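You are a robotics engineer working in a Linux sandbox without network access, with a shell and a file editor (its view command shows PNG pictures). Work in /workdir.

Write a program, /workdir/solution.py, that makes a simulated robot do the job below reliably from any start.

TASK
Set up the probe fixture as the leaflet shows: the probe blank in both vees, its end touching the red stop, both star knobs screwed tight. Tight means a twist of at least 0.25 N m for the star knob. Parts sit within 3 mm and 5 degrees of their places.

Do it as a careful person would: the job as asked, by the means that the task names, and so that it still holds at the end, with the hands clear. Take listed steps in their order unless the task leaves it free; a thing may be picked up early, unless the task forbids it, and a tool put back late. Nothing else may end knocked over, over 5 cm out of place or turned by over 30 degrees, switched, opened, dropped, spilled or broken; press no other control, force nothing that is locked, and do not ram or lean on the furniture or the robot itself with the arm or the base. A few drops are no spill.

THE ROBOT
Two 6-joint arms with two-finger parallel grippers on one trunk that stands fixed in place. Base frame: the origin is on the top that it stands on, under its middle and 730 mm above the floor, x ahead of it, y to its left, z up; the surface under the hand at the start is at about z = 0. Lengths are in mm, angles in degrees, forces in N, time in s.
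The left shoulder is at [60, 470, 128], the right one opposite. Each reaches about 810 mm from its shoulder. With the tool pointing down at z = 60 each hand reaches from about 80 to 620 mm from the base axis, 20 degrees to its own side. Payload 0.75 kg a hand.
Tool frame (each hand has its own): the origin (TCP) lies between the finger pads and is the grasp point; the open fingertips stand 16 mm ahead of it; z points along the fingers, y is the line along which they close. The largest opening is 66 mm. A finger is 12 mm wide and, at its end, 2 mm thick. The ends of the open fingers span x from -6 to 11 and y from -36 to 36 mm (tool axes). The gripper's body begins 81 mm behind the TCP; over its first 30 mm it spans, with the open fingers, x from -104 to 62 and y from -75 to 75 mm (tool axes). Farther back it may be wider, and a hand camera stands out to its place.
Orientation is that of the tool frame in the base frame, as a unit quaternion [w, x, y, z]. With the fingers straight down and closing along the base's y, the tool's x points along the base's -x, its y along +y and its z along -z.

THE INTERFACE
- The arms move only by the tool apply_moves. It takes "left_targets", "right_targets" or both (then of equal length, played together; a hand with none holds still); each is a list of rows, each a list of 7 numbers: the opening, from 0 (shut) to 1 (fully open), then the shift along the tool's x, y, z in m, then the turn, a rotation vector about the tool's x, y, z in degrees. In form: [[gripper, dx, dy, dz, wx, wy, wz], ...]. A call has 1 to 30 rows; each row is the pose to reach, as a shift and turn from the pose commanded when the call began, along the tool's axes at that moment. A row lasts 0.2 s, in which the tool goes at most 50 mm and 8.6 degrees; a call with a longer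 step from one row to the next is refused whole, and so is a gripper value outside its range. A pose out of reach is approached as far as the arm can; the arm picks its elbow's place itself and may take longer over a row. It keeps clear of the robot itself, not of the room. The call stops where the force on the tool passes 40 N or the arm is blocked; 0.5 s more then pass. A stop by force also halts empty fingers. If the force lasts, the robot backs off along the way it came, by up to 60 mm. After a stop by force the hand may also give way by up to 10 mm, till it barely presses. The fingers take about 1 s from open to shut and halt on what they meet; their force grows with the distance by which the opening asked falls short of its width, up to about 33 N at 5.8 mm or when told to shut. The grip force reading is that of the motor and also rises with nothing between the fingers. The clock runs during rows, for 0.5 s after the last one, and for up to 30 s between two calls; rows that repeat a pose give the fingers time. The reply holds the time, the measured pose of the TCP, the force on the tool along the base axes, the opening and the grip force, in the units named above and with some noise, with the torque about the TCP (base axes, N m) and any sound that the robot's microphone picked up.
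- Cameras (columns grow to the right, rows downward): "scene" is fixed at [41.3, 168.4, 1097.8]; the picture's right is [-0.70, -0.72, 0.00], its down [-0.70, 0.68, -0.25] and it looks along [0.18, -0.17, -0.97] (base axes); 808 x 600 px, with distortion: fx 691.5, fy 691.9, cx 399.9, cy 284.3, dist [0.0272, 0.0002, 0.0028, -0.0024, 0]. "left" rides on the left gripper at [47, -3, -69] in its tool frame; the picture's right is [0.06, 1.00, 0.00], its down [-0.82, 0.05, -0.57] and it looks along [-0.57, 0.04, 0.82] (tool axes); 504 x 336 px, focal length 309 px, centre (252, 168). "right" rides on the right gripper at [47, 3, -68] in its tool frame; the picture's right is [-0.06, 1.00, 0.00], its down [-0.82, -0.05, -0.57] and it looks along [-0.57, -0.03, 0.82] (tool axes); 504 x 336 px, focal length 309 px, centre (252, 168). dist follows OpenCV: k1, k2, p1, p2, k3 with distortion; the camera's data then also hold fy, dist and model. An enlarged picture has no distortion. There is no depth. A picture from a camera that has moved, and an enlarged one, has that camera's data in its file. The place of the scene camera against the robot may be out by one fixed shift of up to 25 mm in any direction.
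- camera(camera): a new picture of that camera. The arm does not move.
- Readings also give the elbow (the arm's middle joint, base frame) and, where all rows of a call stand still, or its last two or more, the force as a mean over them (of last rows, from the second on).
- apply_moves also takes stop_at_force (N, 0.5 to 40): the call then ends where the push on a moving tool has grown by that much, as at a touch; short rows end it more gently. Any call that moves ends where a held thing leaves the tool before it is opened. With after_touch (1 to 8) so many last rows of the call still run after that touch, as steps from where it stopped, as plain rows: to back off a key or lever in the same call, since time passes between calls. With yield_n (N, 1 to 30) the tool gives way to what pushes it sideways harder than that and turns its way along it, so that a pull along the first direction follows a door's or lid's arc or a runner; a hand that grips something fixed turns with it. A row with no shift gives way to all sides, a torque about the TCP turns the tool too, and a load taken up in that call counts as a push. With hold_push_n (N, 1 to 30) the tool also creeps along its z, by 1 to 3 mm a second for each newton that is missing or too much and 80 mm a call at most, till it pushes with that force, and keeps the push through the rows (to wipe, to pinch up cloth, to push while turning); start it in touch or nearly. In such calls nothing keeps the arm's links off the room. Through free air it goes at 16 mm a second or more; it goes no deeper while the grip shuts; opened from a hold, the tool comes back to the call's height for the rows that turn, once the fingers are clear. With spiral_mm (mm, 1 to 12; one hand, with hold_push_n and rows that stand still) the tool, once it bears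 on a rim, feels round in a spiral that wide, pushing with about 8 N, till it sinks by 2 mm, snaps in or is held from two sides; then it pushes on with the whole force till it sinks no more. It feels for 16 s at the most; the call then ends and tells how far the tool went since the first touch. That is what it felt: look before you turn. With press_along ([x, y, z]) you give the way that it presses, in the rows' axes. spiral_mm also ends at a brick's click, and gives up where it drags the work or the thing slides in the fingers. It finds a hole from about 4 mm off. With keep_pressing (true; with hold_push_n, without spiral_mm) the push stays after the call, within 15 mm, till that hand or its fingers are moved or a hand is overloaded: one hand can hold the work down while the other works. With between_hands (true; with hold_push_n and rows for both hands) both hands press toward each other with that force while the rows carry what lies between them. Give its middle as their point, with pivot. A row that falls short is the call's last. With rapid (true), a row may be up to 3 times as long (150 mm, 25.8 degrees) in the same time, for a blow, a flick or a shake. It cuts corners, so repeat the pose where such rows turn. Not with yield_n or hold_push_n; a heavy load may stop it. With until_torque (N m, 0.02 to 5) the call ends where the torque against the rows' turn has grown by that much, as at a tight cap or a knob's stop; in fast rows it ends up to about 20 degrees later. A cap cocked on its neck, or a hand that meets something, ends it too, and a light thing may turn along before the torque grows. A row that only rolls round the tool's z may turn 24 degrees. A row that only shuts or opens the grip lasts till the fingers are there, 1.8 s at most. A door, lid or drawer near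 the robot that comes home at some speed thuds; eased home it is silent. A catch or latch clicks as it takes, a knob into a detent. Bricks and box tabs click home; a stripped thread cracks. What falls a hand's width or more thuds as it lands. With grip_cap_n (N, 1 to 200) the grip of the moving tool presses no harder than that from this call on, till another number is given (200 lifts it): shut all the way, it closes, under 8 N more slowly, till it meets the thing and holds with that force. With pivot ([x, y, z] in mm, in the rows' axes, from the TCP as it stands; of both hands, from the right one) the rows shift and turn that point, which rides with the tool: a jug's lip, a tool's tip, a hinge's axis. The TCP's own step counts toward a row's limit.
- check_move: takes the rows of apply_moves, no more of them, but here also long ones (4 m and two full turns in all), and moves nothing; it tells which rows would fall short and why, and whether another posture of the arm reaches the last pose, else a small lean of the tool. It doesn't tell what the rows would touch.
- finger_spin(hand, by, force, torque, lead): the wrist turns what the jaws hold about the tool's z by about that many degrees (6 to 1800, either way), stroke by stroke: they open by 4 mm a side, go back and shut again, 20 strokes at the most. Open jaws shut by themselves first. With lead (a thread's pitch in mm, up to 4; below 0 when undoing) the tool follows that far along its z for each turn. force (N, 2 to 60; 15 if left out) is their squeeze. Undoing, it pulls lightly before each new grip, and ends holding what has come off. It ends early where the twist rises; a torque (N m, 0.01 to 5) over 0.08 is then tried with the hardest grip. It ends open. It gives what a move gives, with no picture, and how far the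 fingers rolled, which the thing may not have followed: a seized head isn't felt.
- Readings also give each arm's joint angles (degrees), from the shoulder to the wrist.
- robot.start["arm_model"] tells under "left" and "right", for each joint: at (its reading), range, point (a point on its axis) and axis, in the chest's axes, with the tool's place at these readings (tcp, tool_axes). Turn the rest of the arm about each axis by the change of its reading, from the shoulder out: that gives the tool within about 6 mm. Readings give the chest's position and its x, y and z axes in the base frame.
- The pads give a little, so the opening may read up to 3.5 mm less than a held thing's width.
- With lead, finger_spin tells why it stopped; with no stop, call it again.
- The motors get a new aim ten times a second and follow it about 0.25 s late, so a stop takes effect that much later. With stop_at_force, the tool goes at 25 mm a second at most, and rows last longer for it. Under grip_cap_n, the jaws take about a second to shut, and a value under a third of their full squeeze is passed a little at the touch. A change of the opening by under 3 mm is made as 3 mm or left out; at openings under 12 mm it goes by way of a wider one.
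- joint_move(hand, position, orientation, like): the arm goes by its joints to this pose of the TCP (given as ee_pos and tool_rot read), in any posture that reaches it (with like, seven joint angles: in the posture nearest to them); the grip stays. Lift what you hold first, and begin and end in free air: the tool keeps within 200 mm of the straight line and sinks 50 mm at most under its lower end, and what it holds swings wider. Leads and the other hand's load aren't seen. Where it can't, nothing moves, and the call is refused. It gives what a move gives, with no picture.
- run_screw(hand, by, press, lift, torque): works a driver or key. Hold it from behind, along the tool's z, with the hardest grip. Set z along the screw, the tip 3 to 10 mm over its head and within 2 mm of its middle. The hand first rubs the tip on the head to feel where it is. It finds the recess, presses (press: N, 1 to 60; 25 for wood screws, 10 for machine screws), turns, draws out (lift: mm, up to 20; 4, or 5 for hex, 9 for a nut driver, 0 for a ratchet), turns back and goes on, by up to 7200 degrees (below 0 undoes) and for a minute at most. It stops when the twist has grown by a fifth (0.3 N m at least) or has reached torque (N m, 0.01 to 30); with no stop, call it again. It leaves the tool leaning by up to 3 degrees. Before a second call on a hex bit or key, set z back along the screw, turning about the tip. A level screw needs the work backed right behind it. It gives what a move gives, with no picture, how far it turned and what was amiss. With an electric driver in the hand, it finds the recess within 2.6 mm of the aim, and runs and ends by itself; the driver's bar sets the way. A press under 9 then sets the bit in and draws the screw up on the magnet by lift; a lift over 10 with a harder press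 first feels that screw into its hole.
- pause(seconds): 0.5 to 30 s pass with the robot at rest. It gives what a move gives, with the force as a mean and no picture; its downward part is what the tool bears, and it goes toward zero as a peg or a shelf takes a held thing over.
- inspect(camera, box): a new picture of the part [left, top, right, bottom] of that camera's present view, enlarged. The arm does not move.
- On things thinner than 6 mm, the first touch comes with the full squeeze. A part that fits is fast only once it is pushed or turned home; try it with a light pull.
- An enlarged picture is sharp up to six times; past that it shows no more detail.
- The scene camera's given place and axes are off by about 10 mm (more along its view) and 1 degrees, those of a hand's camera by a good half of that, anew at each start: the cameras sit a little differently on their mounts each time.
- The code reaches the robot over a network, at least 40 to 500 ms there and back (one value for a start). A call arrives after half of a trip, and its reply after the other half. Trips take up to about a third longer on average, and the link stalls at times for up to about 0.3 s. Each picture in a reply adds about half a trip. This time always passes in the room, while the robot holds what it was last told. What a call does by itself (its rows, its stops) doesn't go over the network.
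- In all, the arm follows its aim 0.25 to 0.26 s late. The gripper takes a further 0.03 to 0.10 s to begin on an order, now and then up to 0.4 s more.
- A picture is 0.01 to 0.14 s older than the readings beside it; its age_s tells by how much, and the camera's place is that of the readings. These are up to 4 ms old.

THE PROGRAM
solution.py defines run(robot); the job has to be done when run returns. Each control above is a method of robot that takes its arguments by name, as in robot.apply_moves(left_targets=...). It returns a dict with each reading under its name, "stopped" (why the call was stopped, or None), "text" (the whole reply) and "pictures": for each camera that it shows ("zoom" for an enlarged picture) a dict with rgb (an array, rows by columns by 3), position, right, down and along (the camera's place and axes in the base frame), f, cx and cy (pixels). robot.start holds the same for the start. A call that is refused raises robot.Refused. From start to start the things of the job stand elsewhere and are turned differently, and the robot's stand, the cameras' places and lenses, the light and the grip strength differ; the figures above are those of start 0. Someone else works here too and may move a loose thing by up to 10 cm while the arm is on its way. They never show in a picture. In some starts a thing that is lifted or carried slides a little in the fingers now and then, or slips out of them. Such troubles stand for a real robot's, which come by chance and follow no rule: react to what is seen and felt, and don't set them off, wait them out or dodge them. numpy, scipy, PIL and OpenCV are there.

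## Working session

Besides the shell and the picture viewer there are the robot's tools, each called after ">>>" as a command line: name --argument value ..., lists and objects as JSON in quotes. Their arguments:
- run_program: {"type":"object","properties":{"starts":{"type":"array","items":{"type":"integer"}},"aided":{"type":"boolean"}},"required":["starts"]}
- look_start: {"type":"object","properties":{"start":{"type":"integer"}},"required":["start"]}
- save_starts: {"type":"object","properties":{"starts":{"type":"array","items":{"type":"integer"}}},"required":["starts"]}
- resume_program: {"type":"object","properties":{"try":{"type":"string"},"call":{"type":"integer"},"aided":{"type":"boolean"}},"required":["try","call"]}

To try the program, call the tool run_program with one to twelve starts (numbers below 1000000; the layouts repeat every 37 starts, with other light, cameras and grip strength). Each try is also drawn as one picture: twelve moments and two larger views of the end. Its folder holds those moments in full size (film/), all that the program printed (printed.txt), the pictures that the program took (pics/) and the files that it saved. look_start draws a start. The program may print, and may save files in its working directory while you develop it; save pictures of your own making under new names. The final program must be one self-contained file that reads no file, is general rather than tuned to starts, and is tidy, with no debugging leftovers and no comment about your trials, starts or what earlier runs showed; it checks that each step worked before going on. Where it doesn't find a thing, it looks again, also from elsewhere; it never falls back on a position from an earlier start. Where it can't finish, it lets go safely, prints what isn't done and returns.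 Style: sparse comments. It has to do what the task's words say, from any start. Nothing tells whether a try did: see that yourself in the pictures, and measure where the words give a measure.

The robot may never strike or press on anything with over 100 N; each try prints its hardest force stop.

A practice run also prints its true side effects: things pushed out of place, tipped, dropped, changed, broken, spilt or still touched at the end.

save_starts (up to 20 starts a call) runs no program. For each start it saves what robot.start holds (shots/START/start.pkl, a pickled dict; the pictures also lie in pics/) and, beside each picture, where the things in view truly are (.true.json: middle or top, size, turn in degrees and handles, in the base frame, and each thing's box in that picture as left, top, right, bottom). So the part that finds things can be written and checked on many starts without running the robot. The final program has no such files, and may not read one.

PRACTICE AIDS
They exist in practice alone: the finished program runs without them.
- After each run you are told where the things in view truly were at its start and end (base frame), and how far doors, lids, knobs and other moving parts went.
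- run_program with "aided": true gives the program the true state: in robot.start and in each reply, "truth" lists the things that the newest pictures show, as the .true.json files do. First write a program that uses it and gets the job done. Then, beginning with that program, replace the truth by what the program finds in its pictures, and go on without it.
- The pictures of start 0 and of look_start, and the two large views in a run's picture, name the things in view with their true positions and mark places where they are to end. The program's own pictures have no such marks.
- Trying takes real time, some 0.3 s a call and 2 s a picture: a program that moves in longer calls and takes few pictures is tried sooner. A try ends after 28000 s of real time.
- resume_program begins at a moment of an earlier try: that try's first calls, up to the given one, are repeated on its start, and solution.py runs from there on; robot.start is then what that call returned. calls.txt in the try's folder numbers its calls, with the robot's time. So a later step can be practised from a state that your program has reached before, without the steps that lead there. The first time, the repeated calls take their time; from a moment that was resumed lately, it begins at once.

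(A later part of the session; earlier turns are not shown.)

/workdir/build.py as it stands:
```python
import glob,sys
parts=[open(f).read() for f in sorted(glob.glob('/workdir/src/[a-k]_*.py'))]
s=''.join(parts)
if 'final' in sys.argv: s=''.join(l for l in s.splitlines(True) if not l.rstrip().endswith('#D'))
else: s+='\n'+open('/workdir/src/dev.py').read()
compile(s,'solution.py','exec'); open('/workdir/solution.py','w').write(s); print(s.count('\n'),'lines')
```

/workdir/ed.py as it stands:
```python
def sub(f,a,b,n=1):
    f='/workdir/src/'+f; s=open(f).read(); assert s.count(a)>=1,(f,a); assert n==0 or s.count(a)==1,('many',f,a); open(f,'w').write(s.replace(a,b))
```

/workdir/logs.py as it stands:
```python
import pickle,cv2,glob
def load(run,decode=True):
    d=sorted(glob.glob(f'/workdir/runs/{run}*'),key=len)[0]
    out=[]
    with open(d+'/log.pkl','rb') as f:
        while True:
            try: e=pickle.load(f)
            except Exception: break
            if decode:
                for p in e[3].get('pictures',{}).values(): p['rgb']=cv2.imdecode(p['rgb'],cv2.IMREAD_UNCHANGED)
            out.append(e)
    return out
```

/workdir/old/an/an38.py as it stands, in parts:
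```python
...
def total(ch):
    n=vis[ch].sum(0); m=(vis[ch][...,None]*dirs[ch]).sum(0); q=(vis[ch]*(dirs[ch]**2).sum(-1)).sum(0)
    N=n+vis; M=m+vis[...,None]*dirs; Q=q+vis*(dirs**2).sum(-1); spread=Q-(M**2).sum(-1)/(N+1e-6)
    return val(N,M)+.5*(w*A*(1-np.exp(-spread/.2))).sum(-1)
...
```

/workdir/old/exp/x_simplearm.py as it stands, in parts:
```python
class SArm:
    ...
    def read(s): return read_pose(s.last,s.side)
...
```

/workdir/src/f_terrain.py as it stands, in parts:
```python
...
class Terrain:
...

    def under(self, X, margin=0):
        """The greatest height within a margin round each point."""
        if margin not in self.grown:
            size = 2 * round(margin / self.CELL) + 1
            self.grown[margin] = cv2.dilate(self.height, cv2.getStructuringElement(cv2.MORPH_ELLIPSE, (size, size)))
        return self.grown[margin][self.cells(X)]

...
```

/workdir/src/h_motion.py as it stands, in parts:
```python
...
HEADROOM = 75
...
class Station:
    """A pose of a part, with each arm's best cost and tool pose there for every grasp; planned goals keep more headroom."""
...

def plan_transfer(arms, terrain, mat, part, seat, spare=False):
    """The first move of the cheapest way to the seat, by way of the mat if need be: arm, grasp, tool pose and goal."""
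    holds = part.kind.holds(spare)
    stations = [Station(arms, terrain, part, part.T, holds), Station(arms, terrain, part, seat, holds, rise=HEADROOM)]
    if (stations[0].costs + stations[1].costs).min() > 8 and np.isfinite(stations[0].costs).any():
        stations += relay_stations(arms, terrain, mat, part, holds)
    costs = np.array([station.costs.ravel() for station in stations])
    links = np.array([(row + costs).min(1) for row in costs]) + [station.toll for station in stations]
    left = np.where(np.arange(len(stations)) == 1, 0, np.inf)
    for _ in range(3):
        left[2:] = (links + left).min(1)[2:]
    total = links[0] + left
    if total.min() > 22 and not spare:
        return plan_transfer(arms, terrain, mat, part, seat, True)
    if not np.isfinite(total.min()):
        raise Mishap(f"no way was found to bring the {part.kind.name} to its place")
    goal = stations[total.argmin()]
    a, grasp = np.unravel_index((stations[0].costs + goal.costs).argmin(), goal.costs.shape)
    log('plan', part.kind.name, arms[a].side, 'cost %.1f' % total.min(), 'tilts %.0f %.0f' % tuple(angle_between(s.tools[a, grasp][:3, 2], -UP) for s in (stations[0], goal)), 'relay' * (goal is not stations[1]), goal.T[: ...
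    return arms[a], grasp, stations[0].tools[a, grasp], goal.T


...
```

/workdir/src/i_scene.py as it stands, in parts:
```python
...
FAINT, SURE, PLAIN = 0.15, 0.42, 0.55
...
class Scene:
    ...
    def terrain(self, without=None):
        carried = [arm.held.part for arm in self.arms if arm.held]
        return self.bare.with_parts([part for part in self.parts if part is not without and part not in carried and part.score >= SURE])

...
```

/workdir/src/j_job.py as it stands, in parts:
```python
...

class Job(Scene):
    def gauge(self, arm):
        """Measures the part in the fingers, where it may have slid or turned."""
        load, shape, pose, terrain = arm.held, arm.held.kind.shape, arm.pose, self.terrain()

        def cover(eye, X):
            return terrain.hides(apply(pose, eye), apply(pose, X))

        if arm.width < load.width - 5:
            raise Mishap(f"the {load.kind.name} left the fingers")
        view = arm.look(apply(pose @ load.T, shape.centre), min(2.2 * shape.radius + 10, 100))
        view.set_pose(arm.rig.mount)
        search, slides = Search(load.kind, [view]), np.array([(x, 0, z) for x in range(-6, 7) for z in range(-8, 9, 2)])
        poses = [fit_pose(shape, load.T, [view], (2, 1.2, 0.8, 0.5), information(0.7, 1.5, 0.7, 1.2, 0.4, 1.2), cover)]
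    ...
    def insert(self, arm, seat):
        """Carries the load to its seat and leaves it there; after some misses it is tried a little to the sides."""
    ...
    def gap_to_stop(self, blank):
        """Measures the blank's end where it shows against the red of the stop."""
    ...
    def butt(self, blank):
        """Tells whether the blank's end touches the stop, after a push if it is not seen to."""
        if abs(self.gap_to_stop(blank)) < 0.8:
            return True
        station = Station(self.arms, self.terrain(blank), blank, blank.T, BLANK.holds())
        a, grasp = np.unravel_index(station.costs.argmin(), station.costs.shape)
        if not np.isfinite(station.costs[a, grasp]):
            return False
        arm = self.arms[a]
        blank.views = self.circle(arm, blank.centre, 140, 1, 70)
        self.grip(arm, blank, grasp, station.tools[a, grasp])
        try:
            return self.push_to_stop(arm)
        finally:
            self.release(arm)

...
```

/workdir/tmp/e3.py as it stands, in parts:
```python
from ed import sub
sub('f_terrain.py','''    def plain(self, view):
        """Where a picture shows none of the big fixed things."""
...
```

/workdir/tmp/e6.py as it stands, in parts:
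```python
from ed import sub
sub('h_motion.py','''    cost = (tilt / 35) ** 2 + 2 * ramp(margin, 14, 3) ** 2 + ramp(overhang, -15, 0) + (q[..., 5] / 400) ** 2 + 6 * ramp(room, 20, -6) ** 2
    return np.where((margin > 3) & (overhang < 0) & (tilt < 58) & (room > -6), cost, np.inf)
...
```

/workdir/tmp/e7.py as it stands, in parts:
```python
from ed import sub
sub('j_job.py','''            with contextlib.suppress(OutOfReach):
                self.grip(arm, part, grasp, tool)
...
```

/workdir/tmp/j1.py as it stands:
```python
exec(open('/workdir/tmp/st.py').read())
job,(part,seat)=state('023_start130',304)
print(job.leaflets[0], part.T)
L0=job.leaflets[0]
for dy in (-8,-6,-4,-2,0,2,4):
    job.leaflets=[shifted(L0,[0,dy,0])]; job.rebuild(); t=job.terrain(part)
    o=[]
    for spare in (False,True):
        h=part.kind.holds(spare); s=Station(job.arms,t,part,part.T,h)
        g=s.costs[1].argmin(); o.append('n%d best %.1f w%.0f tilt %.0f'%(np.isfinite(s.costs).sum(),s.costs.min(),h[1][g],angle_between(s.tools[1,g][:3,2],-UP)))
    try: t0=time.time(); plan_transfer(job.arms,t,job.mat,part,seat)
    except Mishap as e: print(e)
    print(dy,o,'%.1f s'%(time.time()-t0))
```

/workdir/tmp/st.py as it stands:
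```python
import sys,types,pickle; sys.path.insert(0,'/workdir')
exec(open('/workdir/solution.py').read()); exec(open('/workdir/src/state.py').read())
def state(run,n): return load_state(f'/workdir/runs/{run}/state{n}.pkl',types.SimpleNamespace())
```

```bash
cd /workdir && export OMP_NUM_THREADS=1 && python - <<'EOF'
from ed import sub
sub('f_terrain.py','''    def under(self, X, margin=0):''','''    def pared(self, cells):
        """The same with so many cells taken off the sides of all things."""
        other = copy.copy(self)
        other.height, other.grown = cv2.erode(self.height, cv2.getStructuringElement(cv2.MORPH_ELLIPSE, (2 * cells + 1,) * 2)), {}
        return other

    def under(self, X, margin=0):''')
sub('h_motion.py','''def plan_transfer(arms, terrain, mat, part, seat, spare=False):
    """The first move of the cheapest way to the seat, by way of the mat if need be: arm, grasp, tool pose and goal."""
    holds = part.kind.holds(spare)
    stations = [Station(arms, terrain, part, part.T, holds), Station(arms, terrain, part, seat, holds, rise=HEADROOM)]''','''def plan_transfer(arms, terrain, mat, part, seat, need=0):
    """The first move of the cheapest way to the seat, by way of the mat if need be: arm, grasp, tool pose and goal.

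    With growing need the spare grasps are allowed, and then less and less room beside a part that is hemmed in.
    """
    holds = part.kind.holds(need > 0)
    stations = [Station(arms, terrain.pared(max(need - 1, 0)), part, part.T, holds), Station(arms, terrain, part, seat, holds, rise=HEADROOM)]''')
sub('h_motion.py','''    if total.min() > 22 and not spare:
        return plan_transfer(arms, terrain, mat, part, seat, True)''','''    if total.min() > (1000 if need else 22) and need < (5 if part.score > PLAIN else 1):
        return plan_transfer(arms, terrain, mat, part, seat, need + 1)''')
sub('h_motion.py',"""'cost %.1f' % total.min(),""","""'cost %.1f need %d' % (total.min(), need),""")
EOF
python build.py && python lint.py | grep -v "unused local"; python tmp/j1.py; cat > tmp/j2.py <<'EOF'
exec(open('/workdir/tmp/st.py').read())
job,(part,seat)=state('022_start90',1048)
t=job.terrain(part)
t0=time.time(); arm,g,tool,goal=plan_transfer(job.arms,t,job.mat,part,seat); print(time.time()-t0, tool, part.T)
EOF
python tmp/j2.py
```

```text
2311 lines
never read: ['__getattr__', 'better', 'call', 'cover', 'marks', 'shifts']
[[  0.   1.   0. 520.]
 [ -1.   0.   0.   8.]
 [  0.   0.   1.   0.]
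 [  0.   0.   0.   1.]] [[  -0.09   -0.1    -0.99  556.39]
 [   0.7     0.71   -0.13 -224.89]
 [   0.71   -0.7    -0.     11.94]
 [   0.      0.      0.      1.  ]]
plan height setter right cost 16.4 need 3 tilts 55 5 relay [298.2 -49.   12. ]
-8 ['n0 best inf w24 tilt 90', 'n0 best inf w24 tilt 90'] 9.5 s
plan height setter right cost 16.4 need 3 tilts 55 5 relay [298.2 -49.   12. ]
-6 ['n0 best inf w24 tilt 90', 'n0 best inf w24 tilt 90'] 11.1 s
plan height setter right cost 14.5 need 3 tilts 33 30 relay [298.2 -49.   12. ]
-4 ['n0 best inf w24 tilt 90', 'n0 best inf w24 tilt 90'] 10.0 s
plan height setter right cost 17.3 need 2 tilts 33 30 relay [298.2 -49.   12. ]
-2 ['n0 best inf w24 tilt 90', 'n0 best inf w24 tilt 90'] 9.5 s
plan height setter right cost 9.2 need 2 tilts 40 50  [319.25 148.42  10.  ]
0 ['n0 best inf w24 tilt 90', 'n0 best inf w24 tilt 90'] 10.0 s
plan height setter right cost 9.2 need 0 tilts 40 50  [319.25 148.42  10.  ]
2 ['n4 best 5.3 w24 tilt 30', 'n5 best 5.3 w24 tilt 30'] 3.4 s
plan height setter right cost 7.8 need 0 tilts 45 45  [319.25 148.42  10.  ]
4 ['n6 best 4.3 w24 tilt 33', 'n9 best 4.3 w24 tilt 33'] 0.2 s
plan washer right cost 32.1 need 1 tilts 17 15 relay [ 272.41 -120.41   10.8 ]
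5.239146947860718 [[  -0.8    -0.55    0.24  426.49]
 [  -0.52    0.84    0.16 -124.06]
 [  -0.29    0.     -0.96   46.14]
 [   0.      0.      0.      1.  ]] [[  -0.53    0.12    0.84  425.21]
 [   0.8    -0.24    0.55 -124.9 ]
 [   0.26    0.96    0.03   32.65]
 [   0.      0.      0.      1.  ]]
```

```bash
cd /workdir && for d in runs/02[0123]_start*; do echo -n "$(basename $d | sed 's/_start/:/') "; grep -E " gap |pushed" $d/log.txt | awk '{ if ($2=="gap") {gsub(/[\[\]]/," "); printf "(%.1f %.1f) ", $3, $4} else printf "p%s:%s ", $3, $4 }'; echo; done
```

```text
020:12 p4:0.9 p7:1.0 p10:1.1 p13:2.8 p16:5.4 (0.0 0.3) (0.2 0.2) 
020:13 p4:-0.5 p7:0.7 p10:1.2 p13:4.0 (-0.2 -0.8) (0.1 -0.2) 
020:15 p4:0.9 p7:0.9 p10:2.0 p13:4.2 (-0.0 -0.2) (-0.0 -0.1) 
020:17 p4:0.4 p7:0.9 p10:2.0 p13:1.1 p16:1.7 p19:1.2 p22:1.4 (-4.0 -4.0) p4:1.7 p7:3.6 
020:19 p4:0.1 p7:0.1 p10:0.4 p13:2.5 p16:4.4 (0.0 -0.1) (0.2 0.3) 
020:20 p4:1.3 p7:0.8 p10:2.1 p13:4.8 (0.2 0.1) (-0.5 0.1) 
020:23 p4:1.0 p7:0.6 p10:2.1 p13:4.4 (0.1 -0.7) (-0.0 -0.0) 
020:24 p4:1.2 p7:1.8 p10:1.5 p13:1.5 p16:3.2 p19:2.8 p22:3.4 p4:0.7 p7:1.5 p10:1.8 p13:4.6 (-0.1 -0.6) (-0.1 -0.2) 
020:27 p4:2.8 p7:2.4 p10:2.0 p13:2.5 p16:4.5 (0.4 -0.0) (0.3 0.4) 
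020:32 p4:2.2 p7:2.6 p10:1.3 p13:3.6 (0.6 0.8) (0.3 0.1) 
020:33 p4:1.0 p7:0.2 p10:1.6 p13:3.7 (0.4 0.0) (0.6 -0.0) 
020:8 p4:-1.6 p7:-1.2 p10:1.2 p13:3.7 (-0.0 0.5) (0.6 0.5) 
021:37 p4:-0.1 p7:-0.1 p10:0.9 p13:3.3 p16:5.2 (-0.5 -0.3) (0.2 -0.3) 
021:38 p4:0.1 p7:-0.3 p10:1.0 p13:3.4 p16:6.1 (0.1 0.1) (-0.1 0.1) 
021:41 p4:-0.3 p7:-0.3 p10:1.0 p13:2.7 p16:4.9 (0.4 0.6) (0.5 0.3) 
021:46 p4:0.4 p7:1.4 p10:0.0 p13:0.6 p16:1.2 p19:3.6 (-0.1 -0.1) (-0.3 -0.5) 
021:54 p4:0.1 p7:-0.4 p10:-0.2 p13:2.1 p16:4.7 (-0.2 0.0) (-0.3 0.0) 
021:55 p4:0.3 p7:1.2 p10:1.0 p13:3.2 p16:6.1 (0.1 0.3) (0.4 0.3) 
021:58 p4:1.2 p7:-0.6 p10:1.4 p13:3.7 (0.6 0.6) (0.6 0.4) 
021:62 p4:2.0 p7:0.9 p10:2.7 p13:1.8 p16:4.0 (0.1 0.1) (0.5 0.5) 
021:63 p4:-0.1 p7:0.1 p10:1.3 p13:3.1 p16:5.6 (1.2 0.9) p4:0.7 p7:2.7 p10:4.7 (0.2 -0.3) 
021:66 p4:-0.5 p7:-0.8 p10:0.8 p13:3.5 (-0.1 -0.2) (0.3 0.5) 
021:69 p4:0.9 p7:0.1 p10:1.4 p13:3.6 (-0.1 0.2) (0.2 -0.1) 
021:72 p4:0.8 p7:-0.0 p10:1.5 p13:4.1 (0.2 0.2) (-0.5 0.5) 
022:65 p4:-0.4 p7:-0.1 p10:0.8 p13:2.7 p16:4.3 (0.2 0.8) (0.3 0.6) 
022:71 p4:2.1 p7:0.3 p10:1.4 p13:3.9 (0.1 -0.5) (-0.1 0.1) 
022:73 p4:0.9 p7:0.9 p10:0.9 p13:3.0 p16:5.0 (0.1 0.2) (-0.7 -0.1) 
022:76 p4:0.3 p7:0.4 p10:1.0 p13:3.3 p16:5.8 (0.1 -0.5) (0.2 -0.3) 
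022:77 p4:0.6 p7:-0.3 p10:0.2 p13:1.8 p16:3.7 (-0.1 -0.2) (0.1 0.1) 
022:79 p4:-0.1 p7:0.2 p10:2.0 p13:4.4 (-0.5 -0.1) (-0.4 -0.1) 
022:80 p4:-0.1 p7:0.1 p10:0.7 p13:2.6 p16:4.2 (-0.1 -0.0) (-0.1 -0.4) 
022:81 p4:-0.7 p7:0.6 p10:2.4 p13:5.0 (0.2 -0.1) (0.1 -0.5) 
022:84 p4:-0.6 p7:0.8 p10:0.5 p13:2.6 p16:4.9 (0.2 0.2) (-0.0 -0.0) 
022:85 p4:0.3 p7:0.5 p10:1.9 p13:3.4 p16:6.2 (-0.1 0.1) (0.0 -0.4) 
022:88 p4:0.8 p7:0.7 p10:0.1 p13:2.6 p16:5.4 (0.0 0.0) (-0.1 0.3) 
022:90 p4:0.5 p7:-0.5 p10:1.9 p13:3.6 (0.7 0.9) p4:1.3 p7:3.4 p10:5.6 (-0.4 0.0) 
023:119 p4:-0.3 p7:-0.1 p10:1.2 p13:3.6 (0.2 0.4) (0.3 0.1) 
023:123 p4:-0.6 p7:-0.4 p10:1.7 p13:4.2 (0.2 -0.1) (0.3 0.1) 
023:124 p4:-0.2 p7:2.1 p10:2.4 p13:5.1 (0.6 0.2) (0.4 0.2) 
023:126 p4:-0.4 p7:-0.0 p10:2.9 p13:4.5 (-0.2 -0.3) (0.1 -0.2) 
023:130 p4:0.0 p7:-0.3 p10:1.3 p13:3.0 p16:5.1 (0.5 0.1) (0.4 0.5) 
023:131 p4:0.8 p7:0.6 p10:1.0 p13:3.8 (0.1 -0.2) (-0.9 0.4) 
023:133 p4:0.1 p7:-0.2 p10:1.3 p13:3.7 (0.4 0.3) (0.3 -0.2) 
023:134 p4:2.1 p7:1.4 p10:1.7 p13:3.8 (-1.0 -0.1) (0.1 0.2) 
023:135 p4:0.3 p7:0.6 p10:0.7 p13:2.2 p16:3.9 (-0.2 0.1) (-0.1 -0.1) 
023:138 p4:0.2 p7:-0.9 p10:1.0 p13:2.5 p16:4.8 (0.6 -0.1) (-0.1 0.5) 
023:141 p4:0.1 p7:-0.0 p10:0.4 p13:3.1 p16:5.7 (-0.4 -0.5) (-0.1 -0.5) 
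023:142 p4:0.1 p7:0.1 p10:0.4 p13:2.9 p16:4.8 (0.7 0.5) (0.1 0.4) 
```

```bash
cd /workdir && python - <<'EOF'
from ed import sub
sub('j_job.py','''class Job(Scene):
    def gauge''','''class Job(Scene):
    """Handles the parts; slack is the gap at the blank's end that still passes for a touch."""

    slack = 0.4

    def gauge''')
sub('j_job.py','''after a push if it is not seen to."""
        if abs(self.gap_to_stop(blank)) < 0.8:''','''after a push if it is not seen to; the first look is the strictest."""
        slack, self.slack = self.slack, 0.8
        if -0.8 < self.gap_to_stop(blank) < slack:''')
EOF
python build.py; cat > tmp/tx.py <<'EOF'
import sys,re,glob,os,collections
sys.path.insert(0,'/workdir')
from logs import load
C=collections.Counter(); K=collections.Counter(); ex={}
for d in sorted(glob.glob('/workdir/runs/02[23]_start*')):
    run=os.path.basename(d)
    for n,name,kw,r in load(run,False):
        if name.startswith('note'): continue
        K.update(r.keys())
        for l in r.get('text','').split('\n'):
            k=re.sub(r'-?\d+\.?\d*','#',l)[:70]
            if k.startswith(('truth','truly')): continue
            C[k]+=1; ex[k]=(run,n)
print(K)
for k,v in C.most_common(90): print(v,k,ex[k] if v<30 else '')
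EOF
python tmp/tx.py
```

```text
2316 lines
Counter({'stopped': 21264, 'text': 21264, 'true': 21264, 'pictures': 21264, 'time_s': 13894, 'left_ee_pos': 13894, 'left_tool_rot': 13894, 'left_ft_force': 13894, 'left_ft_torque': 13894, 'left_width': 13894, 'left_gripper_force': 13894, 'left_joint angles': 13894, 'left_elbow': 13894, 'right_ee_pos': 13894, 'right_tool_rot': 13894, 'right_ft_force': 13894, 'right_ft_torque': 13894, 'right_width': 13894, 'right_gripper_force': 13894, 'right_joint angles': 13894, 'right_elbow': 13894, 'chest position': 13894, 'chest axes': 13894, "right joints allow a turn about the tool's z of": 7014, "left joints allow a turn about the tool's z of": 6458, 'left_mean force': 5889, 'right_mean force': 5889, 'taken': 1837, 'every row is in reach': 1016, '1.00 times; it has an f, cx and cy of its own': 161, '1.32 times; it has an f, cx and cy of its own': 119, '2.24 times; it has an f, cx and cy of its own': 90, '2.56 times; it has an f, cx and cy of its own': 80, '1.85 times; it has an f, cx and cy of its own': 74, '1.89 times; it has an f, cx and cy of its own': 70, '1.33 times; it has an f, cx and cy of its own': 70, '2.55 times; it has an f, cx and cy of its own': 67, '2.25 times; it has an f, cx and cy of its own': 64, '1.53 times; it has an f, cx and cy of its own': 57, '1.31 times; it has an f, cx and cy of its own': 55, '2.22 times; it has an f, cx and cy of its own': 54, '2.07 times; it has an f, cx and cy of its own': 51, '1.35 times; it has an f, cx and cy of its own': 48, '1.83 times; it has an f, cx and cy of its own': 47, '1.81 times; it has an f, cx and cy of its own': 46, '1.34 times; it has an f, cx and cy of its own': 46, '2.43 times; it has an f, cx and cy of its own': 44, '2.65 times; it has an f, cx and cy of its own': 44, '1.54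 times; it has an f, cx and cy of its own': 44, '2.05 times; it has an f, cx and cy of its own': 42, '2.58 times; it has an f, cx and cy of its own': 42, '2.09 times; it has an f, cx and cy of its own': 42, '2.15 times; it has an f, cx and cy of its own': 41, '2.06 times; it has an f, cx and cy of its own': 40, '1.24 times; it has an f, cx and cy of its own': 39, '2.14 times; it has an f, cx and cy of its own': 39, '3.82 times; it has an f, cx and cy of its own': 38, '1.69 times; it has an f, cx and cy of its own': 37, '2.85 times; it has an f, cx and cy of its own': 36, '1.84 times; it has an f, cx and cy of its own': 36, '1.86 times; it has an f, cx and cy of its own': 35, '1.87 times; it has an f, cx and cy of its own': 34, '1.62 times; it has an f, cx and cy of its own': 34, '2.42 times; it has an f, cx and cy of its own': 34, '2.62 times; it has an f, cx and cy of its own': 33, '2.10 times; it has an f, cx and cy of its own': 33, '1.68 times; it has an f, cx and cy of its own': 33, '2.67 times; it has an f, cx and cy of its own': 32, '1.92 times; it has an f, cx and cy of its own': 32, '1.56 times; it has an f, cx and cy of its own': 31, '2.08 times; it has an f, cx and cy of its own': 31, '2.21 times; it has an f, cx and cy of its own': 29, '2.45 times; it has an f, cx and cy of its own': 29, '1.71 times; it has an f, cx and cy of its own': 29, '1.79 times; it has an f, cx and cy of its own': 28, '2.04 times; it has an f, cx and cy of its own': 27, '1.65 times; it has an f, cx and cy of its own': 27, '3.11 times; it has an f, cx and cy of its own': 27, '2.23 times; it has an f, cx and cy of its own': 26, '1.98 times; it has an f, cx and cy of its own': 26, '1.58 times; it has an f, cx and cy of its own': 26, '2.17 times; it has an f, cx and cy of its own': 26, '2.53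 times; it has an f, cx and cy of its own': 25, '1.55 times; it has an f, cx and cy of its own': 25, '1.91 times; it has an f, cx and cy of its own': 25, '1.88 times; it has an f, cx and cy of its own': 25, '2.01 times; it has an f, cx and cy of its own': 25, '1.74 times; it has an f, cx and cy of its own': 25, '2.60 times; it has an f, cx and cy of its own': 25, 'arm_model': 24, '1.67 times; it has an f, cx and cy of its own': 24, '2.00 times; it has an f, cx and cy of its own': 24, '2.82 times; it has an f, cx and cy of its own': 24, '2.69 times; it has an f, cx and cy of its own': 24, '1.07 times; it has an f, cx and cy of its own': 24, '1.66 times; it has an f, cx and cy of its own': 23, '1.05 times; it has an f, cx and cy of its own': 22, '3.77 times; it has an f, cx and cy of its own': 22, '1.12 times; it has an f, cx and cy of its own': 22, '2.47 times; it has an f, cx and cy of its own': 22, '1.28 times; it has an f, cx and cy of its own': 22, '2.02 times; it has an f, cx and cy of its own': 22, '1.82 times; it has an f, cx and cy of its own': 22, '2.18 times; it has an f, cx and cy of its own': 22, '1.30 times; it has an f, cx and cy of its own': 21, '1.39 times; it has an f, cx and cy of its own': 21, '1.90 times; it has an f, cx and cy of its own': 21, '1.23 times; it has an f, cx and cy of its own': 21, '2.11 times; it has an f, cx and cy of its own': 21, '1.75 times; it has an f, cx and cy of its own': 21, '1.99 times; it has an f, cx and cy of its own': 20, '2.40 times; it has an f, cx and cy of its own': 20, '1.76 times; it has an f, cx and cy of its own': 19, '2.20 times; it has an f, cx and cy of its own': 19, '3.17 times; it has an f, cx and cy of its own': 19, '1.70 times; it has an f, cx and cy of its own': 19, '1.11 times; it has an f, cx and cy of its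 own': 19, '2.13 times; it has an f, cx and cy of its own': 19, '1.04 times; it has an f, cx and cy of its own': 19, '2.51 times; it has an f, cx and cy of its own': 18, '1.08 times; it has an f, cx and cy of its own': 18, '1.80 times; it has an f, cx and cy of its own': 18, '1.60 times; it has an f, cx and cy of its own': 18, '1.44 times; it has an f, cx and cy of its own': 18, '3.14 times; it has an f, cx and cy of its own': 17, '1.59 times; it has an f, cx and cy of its own': 17, '1.63 times; it has an f, cx and cy of its own': 17, '2.80 times; it has an f, cx and cy of its own': 17, '1.61 times; it has an f, cx and cy of its own': 17, '3.00 times; it has an f, cx and cy of its own': 16, '2.75 times; it has an f, cx and cy of its own': 16, '1.38 times; it has an f, cx and cy of its own': 15, '1.03 times; it has an f, cx and cy of its own': 15, '1.01 times; it has an f, cx and cy of its own': 15, 'stopped in row 9 (left hand)': 15, '2.49 times; it has an f, cx and cy of its own': 14, '1.96 times; it has an f, cx and cy of its own': 14, '2.19 times; it has an f, cx and cy of its own': 14, '2.27 times; it has an f, cx and cy of its own': 14, '1.14 times; it has an f, cx and cy of its own': 14, '1.27 times; it has an f, cx and cy of its own': 14, '1.52 times; it has an f, cx and cy of its own': 14, '2.35 times; it has an f, cx and cy of its own': 14, '1.06 times; it has an f, cx and cy of its own': 14, '2.97 times; it has an f, cx and cy of its own': 14, '2.41 times; it has an f, cx and cy of its own': 13, '2.38 times; it has an f, cx and cy of its own': 13, '1.15 times; it has an f, cx and cy of its own': 13, '1.13 times; it has an f, cx and cy of its own': 13, '2.57 times; it has an f, cx and cy of its own': 13, '3.13 times; it has an f, cx and cy of its own': 13, '2.16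 times; it has an f, cx and cy of its own': 13, 'stopped in row 9 (right hand)': 13, '1.77 times; it has an f, cx and cy of its own': 13, '1.20 times; it has an f, cx and cy of its own': 13, '1.37 times; it has an f, cx and cy of its own': 13, '2.78 times; it has an f, cx and cy of its own': 13, '2.37 times; it has an f, cx and cy of its own': 12, '1.02 times; it has an f, cx and cy of its own': 12, '1.49 times; it has an f, cx and cy of its own': 12, '2.03 times; it has an f, cx and cy of its own': 12, '3.02 times; it has an f, cx and cy of its own': 12, '3.79 times; it has an f, cx and cy of its own': 12, '3.05 times; it has an f, cx and cy of its own': 12, '2.95 times; it has an f, cx and cy of its own': 12, '1.73 times; it has an f, cx and cy of its own': 12, '2.68 times; it has an f, cx and cy of its own': 11, '1.64 times; it has an f, cx and cy of its own': 11, '1.93 times; it has an f, cx and cy of its own': 11, '1.10 times; it has an f, cx and cy of its own': 11, '2.86 times; it has an f, cx and cy of its own': 11, '1.94 times; it has an f, cx and cy of its own': 11, '1.57 times; it has an f, cx and cy of its own': 11, '1.50 times; it has an f, cx and cy of its own': 11, '1.36 times; it has an f, cx and cy of its own': 11, '2.29 times; it has an f, cx and cy of its own': 10, '1.95 times; it has an f, cx and cy of its own': 10, '1.17 times; it has an f, cx and cy of its own': 10, '2.32 times; it has an f, cx and cy of its own': 10, 'stopped in row 10 (right hand)': 10, '2.72 times; it has an f, cx and cy of its own': 10, '1.72 times; it has an f, cx and cy of its own': 10, '1.25 times; it has an f, cx and cy of its own': 10, '2.71 times; it has an f, cx and cy of its own': 9, '2.30 times; it has an f, cx and cy of its own': 9, '1.22 times; it has an f, cx and cy of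 its own': 9, '1.26 times; it has an f, cx and cy of its own': 9, '3.23 times; it has an f, cx and cy of its own': 9, '2.34 times; it has an f, cx and cy of its own': 9, '1.78 times; it has an f, cx and cy of its own': 9, '2.52 times; it has an f, cx and cy of its own': 9, '2.61 times; it has an f, cx and cy of its own': 9, '3.19 times; it has an f, cx and cy of its own': 9, '2.77 times; it has an f, cx and cy of its own': 9, '1.45 times; it has an f, cx and cy of its own': 9, '1.46 times; it has an f, cx and cy of its own': 9, 'stopped in row 10 (left hand)': 9, '3.08 times; it has an f, cx and cy of its own': 9, '1.21 times; it has an f, cx and cy of its own': 9, '1.43 times; it has an f, cx and cy of its own': 8, '2.73 times; it has an f, cx and cy of its own': 8, '2.90 times; it has an f, cx and cy of its own': 8, '1.47 times; it has an f, cx and cy of its own': 8, '2.12 times; it has an f, cx and cy of its own': 8, '2.92 times; it has an f, cx and cy of its own': 8, '1.51 times; it has an f, cx and cy of its own': 8, '1.41 times; it has an f, cx and cy of its own': 8, '2.83 times; it has an f, cx and cy of its own': 7, '2.96 times; it has an f, cx and cy of its own': 7, '3.76 times; it has an f, cx and cy of its own': 7, '3.43 times; it has an f, cx and cy of its own': 7, '3.15 times; it has an f, cx and cy of its own': 7, 'stopped in row 13 (right hand)': 7, '3.50 times; it has an f, cx and cy of its own': 7, '2.64 times; it has an f, cx and cy of its own': 7, '1.09 times; it has an f, cx and cy of its own': 7, 'stopped in row 11 (left hand)': 7, '2.33 times; it has an f, cx and cy of its own': 7, '3.03 times; it has an f, cx and cy of its own': 6, '2.48 times; it has an f, cx and cy of its own': 6, '2.91 times; it has an f, cx and cy of its own': 6, '2.46 times; it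 has an f, cx and cy of its own': 6, '2.31 times; it has an f, cx and cy of its own': 6, '3.39 times; it has an f, cx and cy of its own': 6, '3.20 times; it has an f, cx and cy of its own': 6, '2.26 times; it has an f, cx and cy of its own': 6, '1.42 times; it has an f, cx and cy of its own': 6, '3.26 times; it has an f, cx and cy of its own': 6, '3.29 times; it has an f, cx and cy of its own': 6, 'stopped in row 12 (left hand)': 6, '1.48 times; it has an f, cx and cy of its own': 6, '3.85 times; it has an f, cx and cy of its own': 5, '3.45 times; it has an f, cx and cy of its own': 5, '3.73 times; it has an f, cx and cy of its own': 5, '2.98 times; it has an f, cx and cy of its own': 5, '3.27 times; it has an f, cx and cy of its own': 5, '3.07 times; it has an f, cx and cy of its own': 5, '1.29 times; it has an f, cx and cy of its own': 5, '2.39 times; it has an f, cx and cy of its own': 5, '1.16 times; it has an f, cx and cy of its own': 5, 'stopped in row 14 (left hand)': 5, '1.19 times; it has an f, cx and cy of its own': 5, '3.91 times; it has an f, cx and cy of its own': 4, '1.40 times; it has an f, cx and cy of its own': 4, '3.38 times; it has an f, cx and cy of its own': 4, '1.97 times; it has an f, cx and cy of its own': 4, '3.61 times; it has an f, cx and cy of its own': 4, '3.36 times; it has an f, cx and cy of its own': 4, '3.25 times; it has an f, cx and cy of its own': 4, '3.33 times; it has an f, cx and cy of its own': 4, '1.18 times; it has an f, cx and cy of its own': 4, '3.04 times; it has an f, cx and cy of its own': 4, 'stopped in row 15 (left hand)': 4, '3.57 times; it has an f, cx and cy of its own': 3, 'stopped in row 8 (right hand)': 3, '3.60 times; it has an f, cx and cy of its own': 3, '2.87 times; it has an f, cx and cy of its own': 3, '3.68 times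; it has an f, cx and cy of its own': 3, '3.65 times; it has an f, cx and cy of its own': 3, 'stopped in row 18 (left hand)': 3, '2.28 times; it has an f, cx and cy of its own': 3, '3.21 times; it has an f, cx and cy of its own': 3, '3.40 times; it has an f, cx and cy of its own': 3, '3.46 times; it has an f, cx and cy of its own': 3, 'stopped in row 16 (right hand)': 3, '2.93 times; it has an f, cx and cy of its own': 3, '2.74 times; it has an f, cx and cy of its own': 3, '3.54 times; it has an f, cx and cy of its own': 2, '2.88 times; it has an f, cx and cy of its own': 2, 'heard': 2, '5.42 times; it has an f, cx and cy of its own': 2, '3.32 times; it has an f, cx and cy of its own': 2, '3.86 times; it has an f, cx and cy of its own': 2, 'stopped in row 17 (left hand)': 2, '3.09 times; it has an f, cx and cy of its own': 2, 'stopped in row 17 (right hand)': 2, '3.48 times; it has an f, cx and cy of its own': 2, '3.52 times; it has an f, cx and cy of its own': 2, 'stopped in row 8 (left hand)': 2, '3.34 times; it has an f, cx and cy of its own': 2, '3.94 times; it has an f, cx and cy of its own': 2, 'stopped in row 15 (right hand)': 2, '3.55 times; it has an f, cx and cy of its own': 2, 'stopped in row 6 (right hand)': 1, 'stopped in row 2 (right hand)': 1, 'stopped in row 3 (right hand)': 1, '3.69 times; it has an f, cx and cy of its own': 1, 'stopped in row 11 (right hand)': 1, 'stopped in row 12 (right hand)': 1, '3.71 times; it has an f, cx and cy of its own': 1, '3.95 times; it has an f, cx and cy of its own': 1, 'stopped in row 18 (right hand)': 1, '3.97 times; it has an f, cx and cy of its own': 1, '5.25 times; it has an f, cx and cy of its own': 1, '3.88 times; it has an f, cx and cy of its own': 1, 'stopped in row 20 (left hand)': 1, 'stopped in row 22 (left hand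)': 1, '5.48 times; it has an f, cx and cy of its own': 1, '4.36 times; it has an f, cx and cy of its own': 1})
13894 time_s: # 
13894 left_ee_pos: [#, #, #] 
13894 left_tool_rot: [#, #, #, #] 
13894 left_ft_force: [#, #, #] 
13894 left_ft_torque: [#, #, #] 
13894 left_width: # 
13894 left_gripper_force: # 
13894 left_joint angles: [#, #, #, #, #, #, #] 
13894 left_elbow: [#, #, #] 
13894 right_ee_pos: [#, #, #] 
13894 right_tool_rot: [#, #, #, #] 
13894 right_ft_force: [#, #, #] 
13894 right_ft_torque: [#, #, #] 
13894 right_width: # 
13894 right_gripper_force: # 
13894 right_joint angles: [#, #, #, #, #, #, #] 
13894 right_elbow: [#, #, #] 
13894 chest position: [#, #, #] 
13894 chest axes: [[#, #, #], [#, #, #], [#, #, #]] 
7014 right joints allow a turn about the tool's z of: [#, #] 
6458 left joints allow a turn about the tool's z of: [#, #] 
5889 left_mean force: [#, #, #] 
5889 right_mean force: [#, #, #] 
4517 # times; it has an f, cx and cy of its own 
1837 taken 
1016 every row is in reach 
54 stopped in row # (left hand): the torque grew by the amount asked; the 
43 stopped in row # (right hand): the torque grew by the amount asked; th 
3 stopped in row # (right hand): the held thing left the tool; the comma ('022_start90', 805)
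2 heard: thud ('023_start141', 227)
1 stopped in row # (left hand): the held thing left the tool; the comman ('023_start141', 227)
```

```bash
cd /workdir; ls; cat build.py; wc -l src/*.py solution.py
```

```text
an_kf.py
an_move.py
an_move2.py
an_move3.py
build.py
cal1.py
common.py
det0.py
det1.py
det2.py
dims.py
dims2.py
ed.py
ev_cal.py
ev_gauge.py
ev_gauge0.py
fits.py
lint.py
logs.py
mk_gauge.py
mont.py
old
pics
plot.py
replay.py
replay_old.py
runs
shots
shots.py
show.py
solution.py
src
st_in.py
start0
state_at.py
t1.py
t_all.py
t_gap.py
t_knob.py
t_knob2.py
t_plan.py
tmp
tr.py
tr2.py
import glob,sys
parts=[open(f).read() for f in sorted(glob.glob('/workdir/src/[a-k]_*.py'))]
s=''.join(parts)
if 'final' in sys.argv: s=''.join(l for l in s.splitlines(True) if not l.rstrip().endswith('#D'))
else: s+='\n'+open('/workdir/src/dev.py').read()
compile(s,'solution.py','exec'); open('/workdir/solution.py','w').write(s); print(s.count('\n'),'lines')
   132 src/a_base.py
   220 src/b_sight.py
   284 src/c_calib.py
   162 src/d_shapes.py
    41 src/dev.py
   131 src/e_parts.py
   299 src/f_terrain.py
   170 src/g_arm.py
   196 src/h_motion.py
   270 src/i_scene.py
   410 src/j_job.py
    23 src/state.py
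  2316 solution.py
  4654 total
```

```bash
cd /workdir; export OMP_NUM_THREADS=1; python build.py final; python lint.py | grep -v "unused local"; grep -n -i -E "truth|#D|open\(|pickle|\.json|trial|run 0|start [0-9]|debug" solution.py; grep -n "print(" solution.py; sed -n 1,135p solution.py
```

```text
2234 lines
never read: ['better', 'cover', 'marks', 'shifts']
1886:            trials = shifted([nudged(load.T, np.r_[0, angle, 0, 0, 0, 0], PINCH)] * len(slides), slides)
1887:            merit = search.merit(*search.as_guesses(trials), 1.2) - 0.01 * np.linalg.norm(slides, axis=1)
1888:            poses.append(fit_pose(shape, trials[merit.argmax()], [view], (1.5, 1, 0.6), information(0.7, 3, 0.7, 2, 0.4, 2), cover))
2065:            trials = [shifted(goal @ L, height * UP) for height in np.arange(0, kind.entry + 10 * (kind is KNOB) + 1, 2.0) for L in spins]
2066:            trials.sort(key=lambda T: -support(kind.shape, T, views, terrain.hides)[0])
2067:            trials = [fit_pose(kind.shape, T, views, (1.5, 1, 0.6), information(1, 1, 3, 1, 1, 1.5), terrain.hides) for T in trials[:5] + [goal]]
2068:            shares = [support(kind.shape, T, views, terrain.hides)[0] for T in trials]
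2069:            T = trials[int(np.argmax(shares))]
2228:        print("The probe fixture is set up.")
2230:        print(f"Stopped: {reason}. Not done: {', '.join(left)}.")
import contextlib
import copy
import functools

import cv2
import numpy as np
from scipy import ndimage
from scipy.spatial.transform import Rotation

UP = np.array([0.0, 0.0, 1.0])


def unit(v):
    v = np.asarray(v, float)
    return v / np.linalg.norm(v)


def rot(v):
    """Matrix of a rotation vector in degrees."""
    return cv2.Rodrigues(np.radians(np.asarray(v, float)))[0]


def rotvec(R):
    return Rotation.from_matrix(R).as_rotvec(degrees=True)


def frame(R=None, p=(0, 0, 0)):
    T = np.eye(4)
    if R is not None:
        T[:3, :3] = R
    T[:3, 3] = p
    return T


def inv(T):
    return frame(T[:3, :3].T, -T[:3, :3].T @ T[:3, 3])


def nudged(T, d, about):
    """A pose turned about a point by d[:3] and shifted by d[3:]."""
    R = rot(d[:3])
    return frame(R, about - R @ about + d[3:]) @ T


def apply(T, pts):
    return np.asarray(pts, float) @ T[:3, :3].T + T[:3, 3]


def shifted(T, d):
    T = np.array(T)
    T[..., :3, 3] += d
    return T


def heading(deg):
    return np.array([np.cos(np.radians(deg)), np.sin(np.radians(deg)), 0.0])


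def azimuth(v):
    return np.degrees(np.arctan2(v[1], v[0]))


def wrap(a):
    return (a + 180) % 360 - 180


def angle_between(a, b):
    return np.degrees(np.arccos(np.clip(unit(a) @ unit(b), -1, 1)))


def tool_axes(yaw, lean=0.0):
    """Fingers down with the camera looking toward yaw; lean swings the fingertips that way."""
    return rot([0, 0, yaw]) @ rot([0, 180 - lean, 0])


class Chain:
    """Kinematics of one arm: waist, shoulder, elbow, forearm roll, wrist pitch, wrist roll."""

    def __init__(self, model, chest):
        keep = [0, 1, 3, 4, 5, 6]
        pts = np.array(model["point"])[keep]
        self.shoulder = pts[1] + chest
        self.upper = np.linalg.norm(pts[2] - pts[1])
        self.fore = np.linalg.norm(pts[4] - pts[2])
        self.hand = np.linalg.norm(np.array(model["tcp"]) - pts[4])
        self.range = np.array(model["range"])[keep] + [4, -4]
        d, out = pts[2] - pts[1], heading(azimuth(pts[4] - pts[1]))
        self.crook = np.degrees(np.arctan2(d @ out, d[2])) - model["at"][1]

    def links(self, q):
        """Joint origins, joint axes and the tool frame."""
        Rw = rot([0, 0, q[0]])
        side = Rw[:, 1]
        elbow = self.shoulder + Rw @ rot([0, q[1] + self.crook, 0]) @ UP * self.upper
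        Rf = Rw @ rot([0, q[1] + q[2], 0])
        wrist = elbow + Rf[:, 2] * self.fore
        Rr = Rf @ rot([0, 0, q[3]])
        Rt = Rr @ rot([0, q[4], 0]) @ rot([0, 0, q[5]])
        origins = np.array([self.shoulder, self.shoulder, elbow, wrist, wrist, wrist])
        axes = np.array([UP, side, side, Rf[:, 2], Rr[:, 1], Rt[:, 2]])
        return origins, axes, frame(Rt, wrist + Rt[:, 2] * self.hand)

    def forward(self, q):
        return self.links(q)[2]

    def inverse(self, T):
        """Elbow-up joint angles of one pose or many; out of reach the arm is stretched."""
        w = T[..., :3, 3] - T[..., :3, 2] * self.hand - self.shoulder
        c = np.clip(((w * w).sum(-1) - self.upper ** 2 - self.fore ** 2) / (2 * self.upper * self.fore), -1, 1)
        waist, bend = np.arctan2(w[..., 1], w[..., 0]), np.arccos(c)
        lean = np.arctan2(np.hypot(w[..., 0], w[..., 1]), w[..., 2]) - np.arctan2(self.fore * np.sin(bend), self.upper + self.fore * c)
        cw, sw, cp, sp = np.cos(waist), np.sin(waist), np.cos(lean + bend), np.sin(lean + bend)
        M = np.stack([cp * cw, cp * sw, -sp, -sw, cw, 0 * cw, sp * cw, sp * sw, cp], -1).reshape(*np.shape(c), 3, 3) @ T[..., :3, :3]
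        q = np.stack([waist, lean, bend, np.arctan2(M[..., 1, 2], M[..., 0, 2]), np.arccos(np.clip(M[..., 2, 2], -1, 1)),
                      np.arctan2(M[..., 2, 1], -M[..., 2, 0])], -1)
        return np.degrees(q) + [0, -self.crook, self.crook, 0, 0, 0]

    def margin(self, q):
        """Degrees to the nearest joint limit or singular posture."""
        limits = np.minimum(q - self.range[:, 0], self.range[:, 1] - q).min(-1)
        return np.minimum.reduce([limits, q[..., 2] - self.crook - 14, q[..., 4] - 12, 100 - np.abs(q[..., 3])])

    def overhang(self, q):
        """How far the upper arm swings out past the room that a wall beside the robot, with what hangs on it, may leave."""
        out, waist = self.upper * np.sin(np.radians(q[..., 1])), np.radians(q[..., 0])
        return out * np.sin(waist) * np.sign(self.shoulder[1]) - np.interp(out * np.cos(waist), [-110, -45], [15, 72])


def read_pose(reply, side):
    w, x, y, z = reply[side + "_tool_rot"]
    return frame(Rotation.from_quat([x, y, z, w]).as_matrix(), reply[side + "_ee_pos"])


LIGHT = np.log(np.arange(256, dtype=np.float32) + 6)
LENS, GRAIN, CANNY = 309.0, 1.5, 35
```

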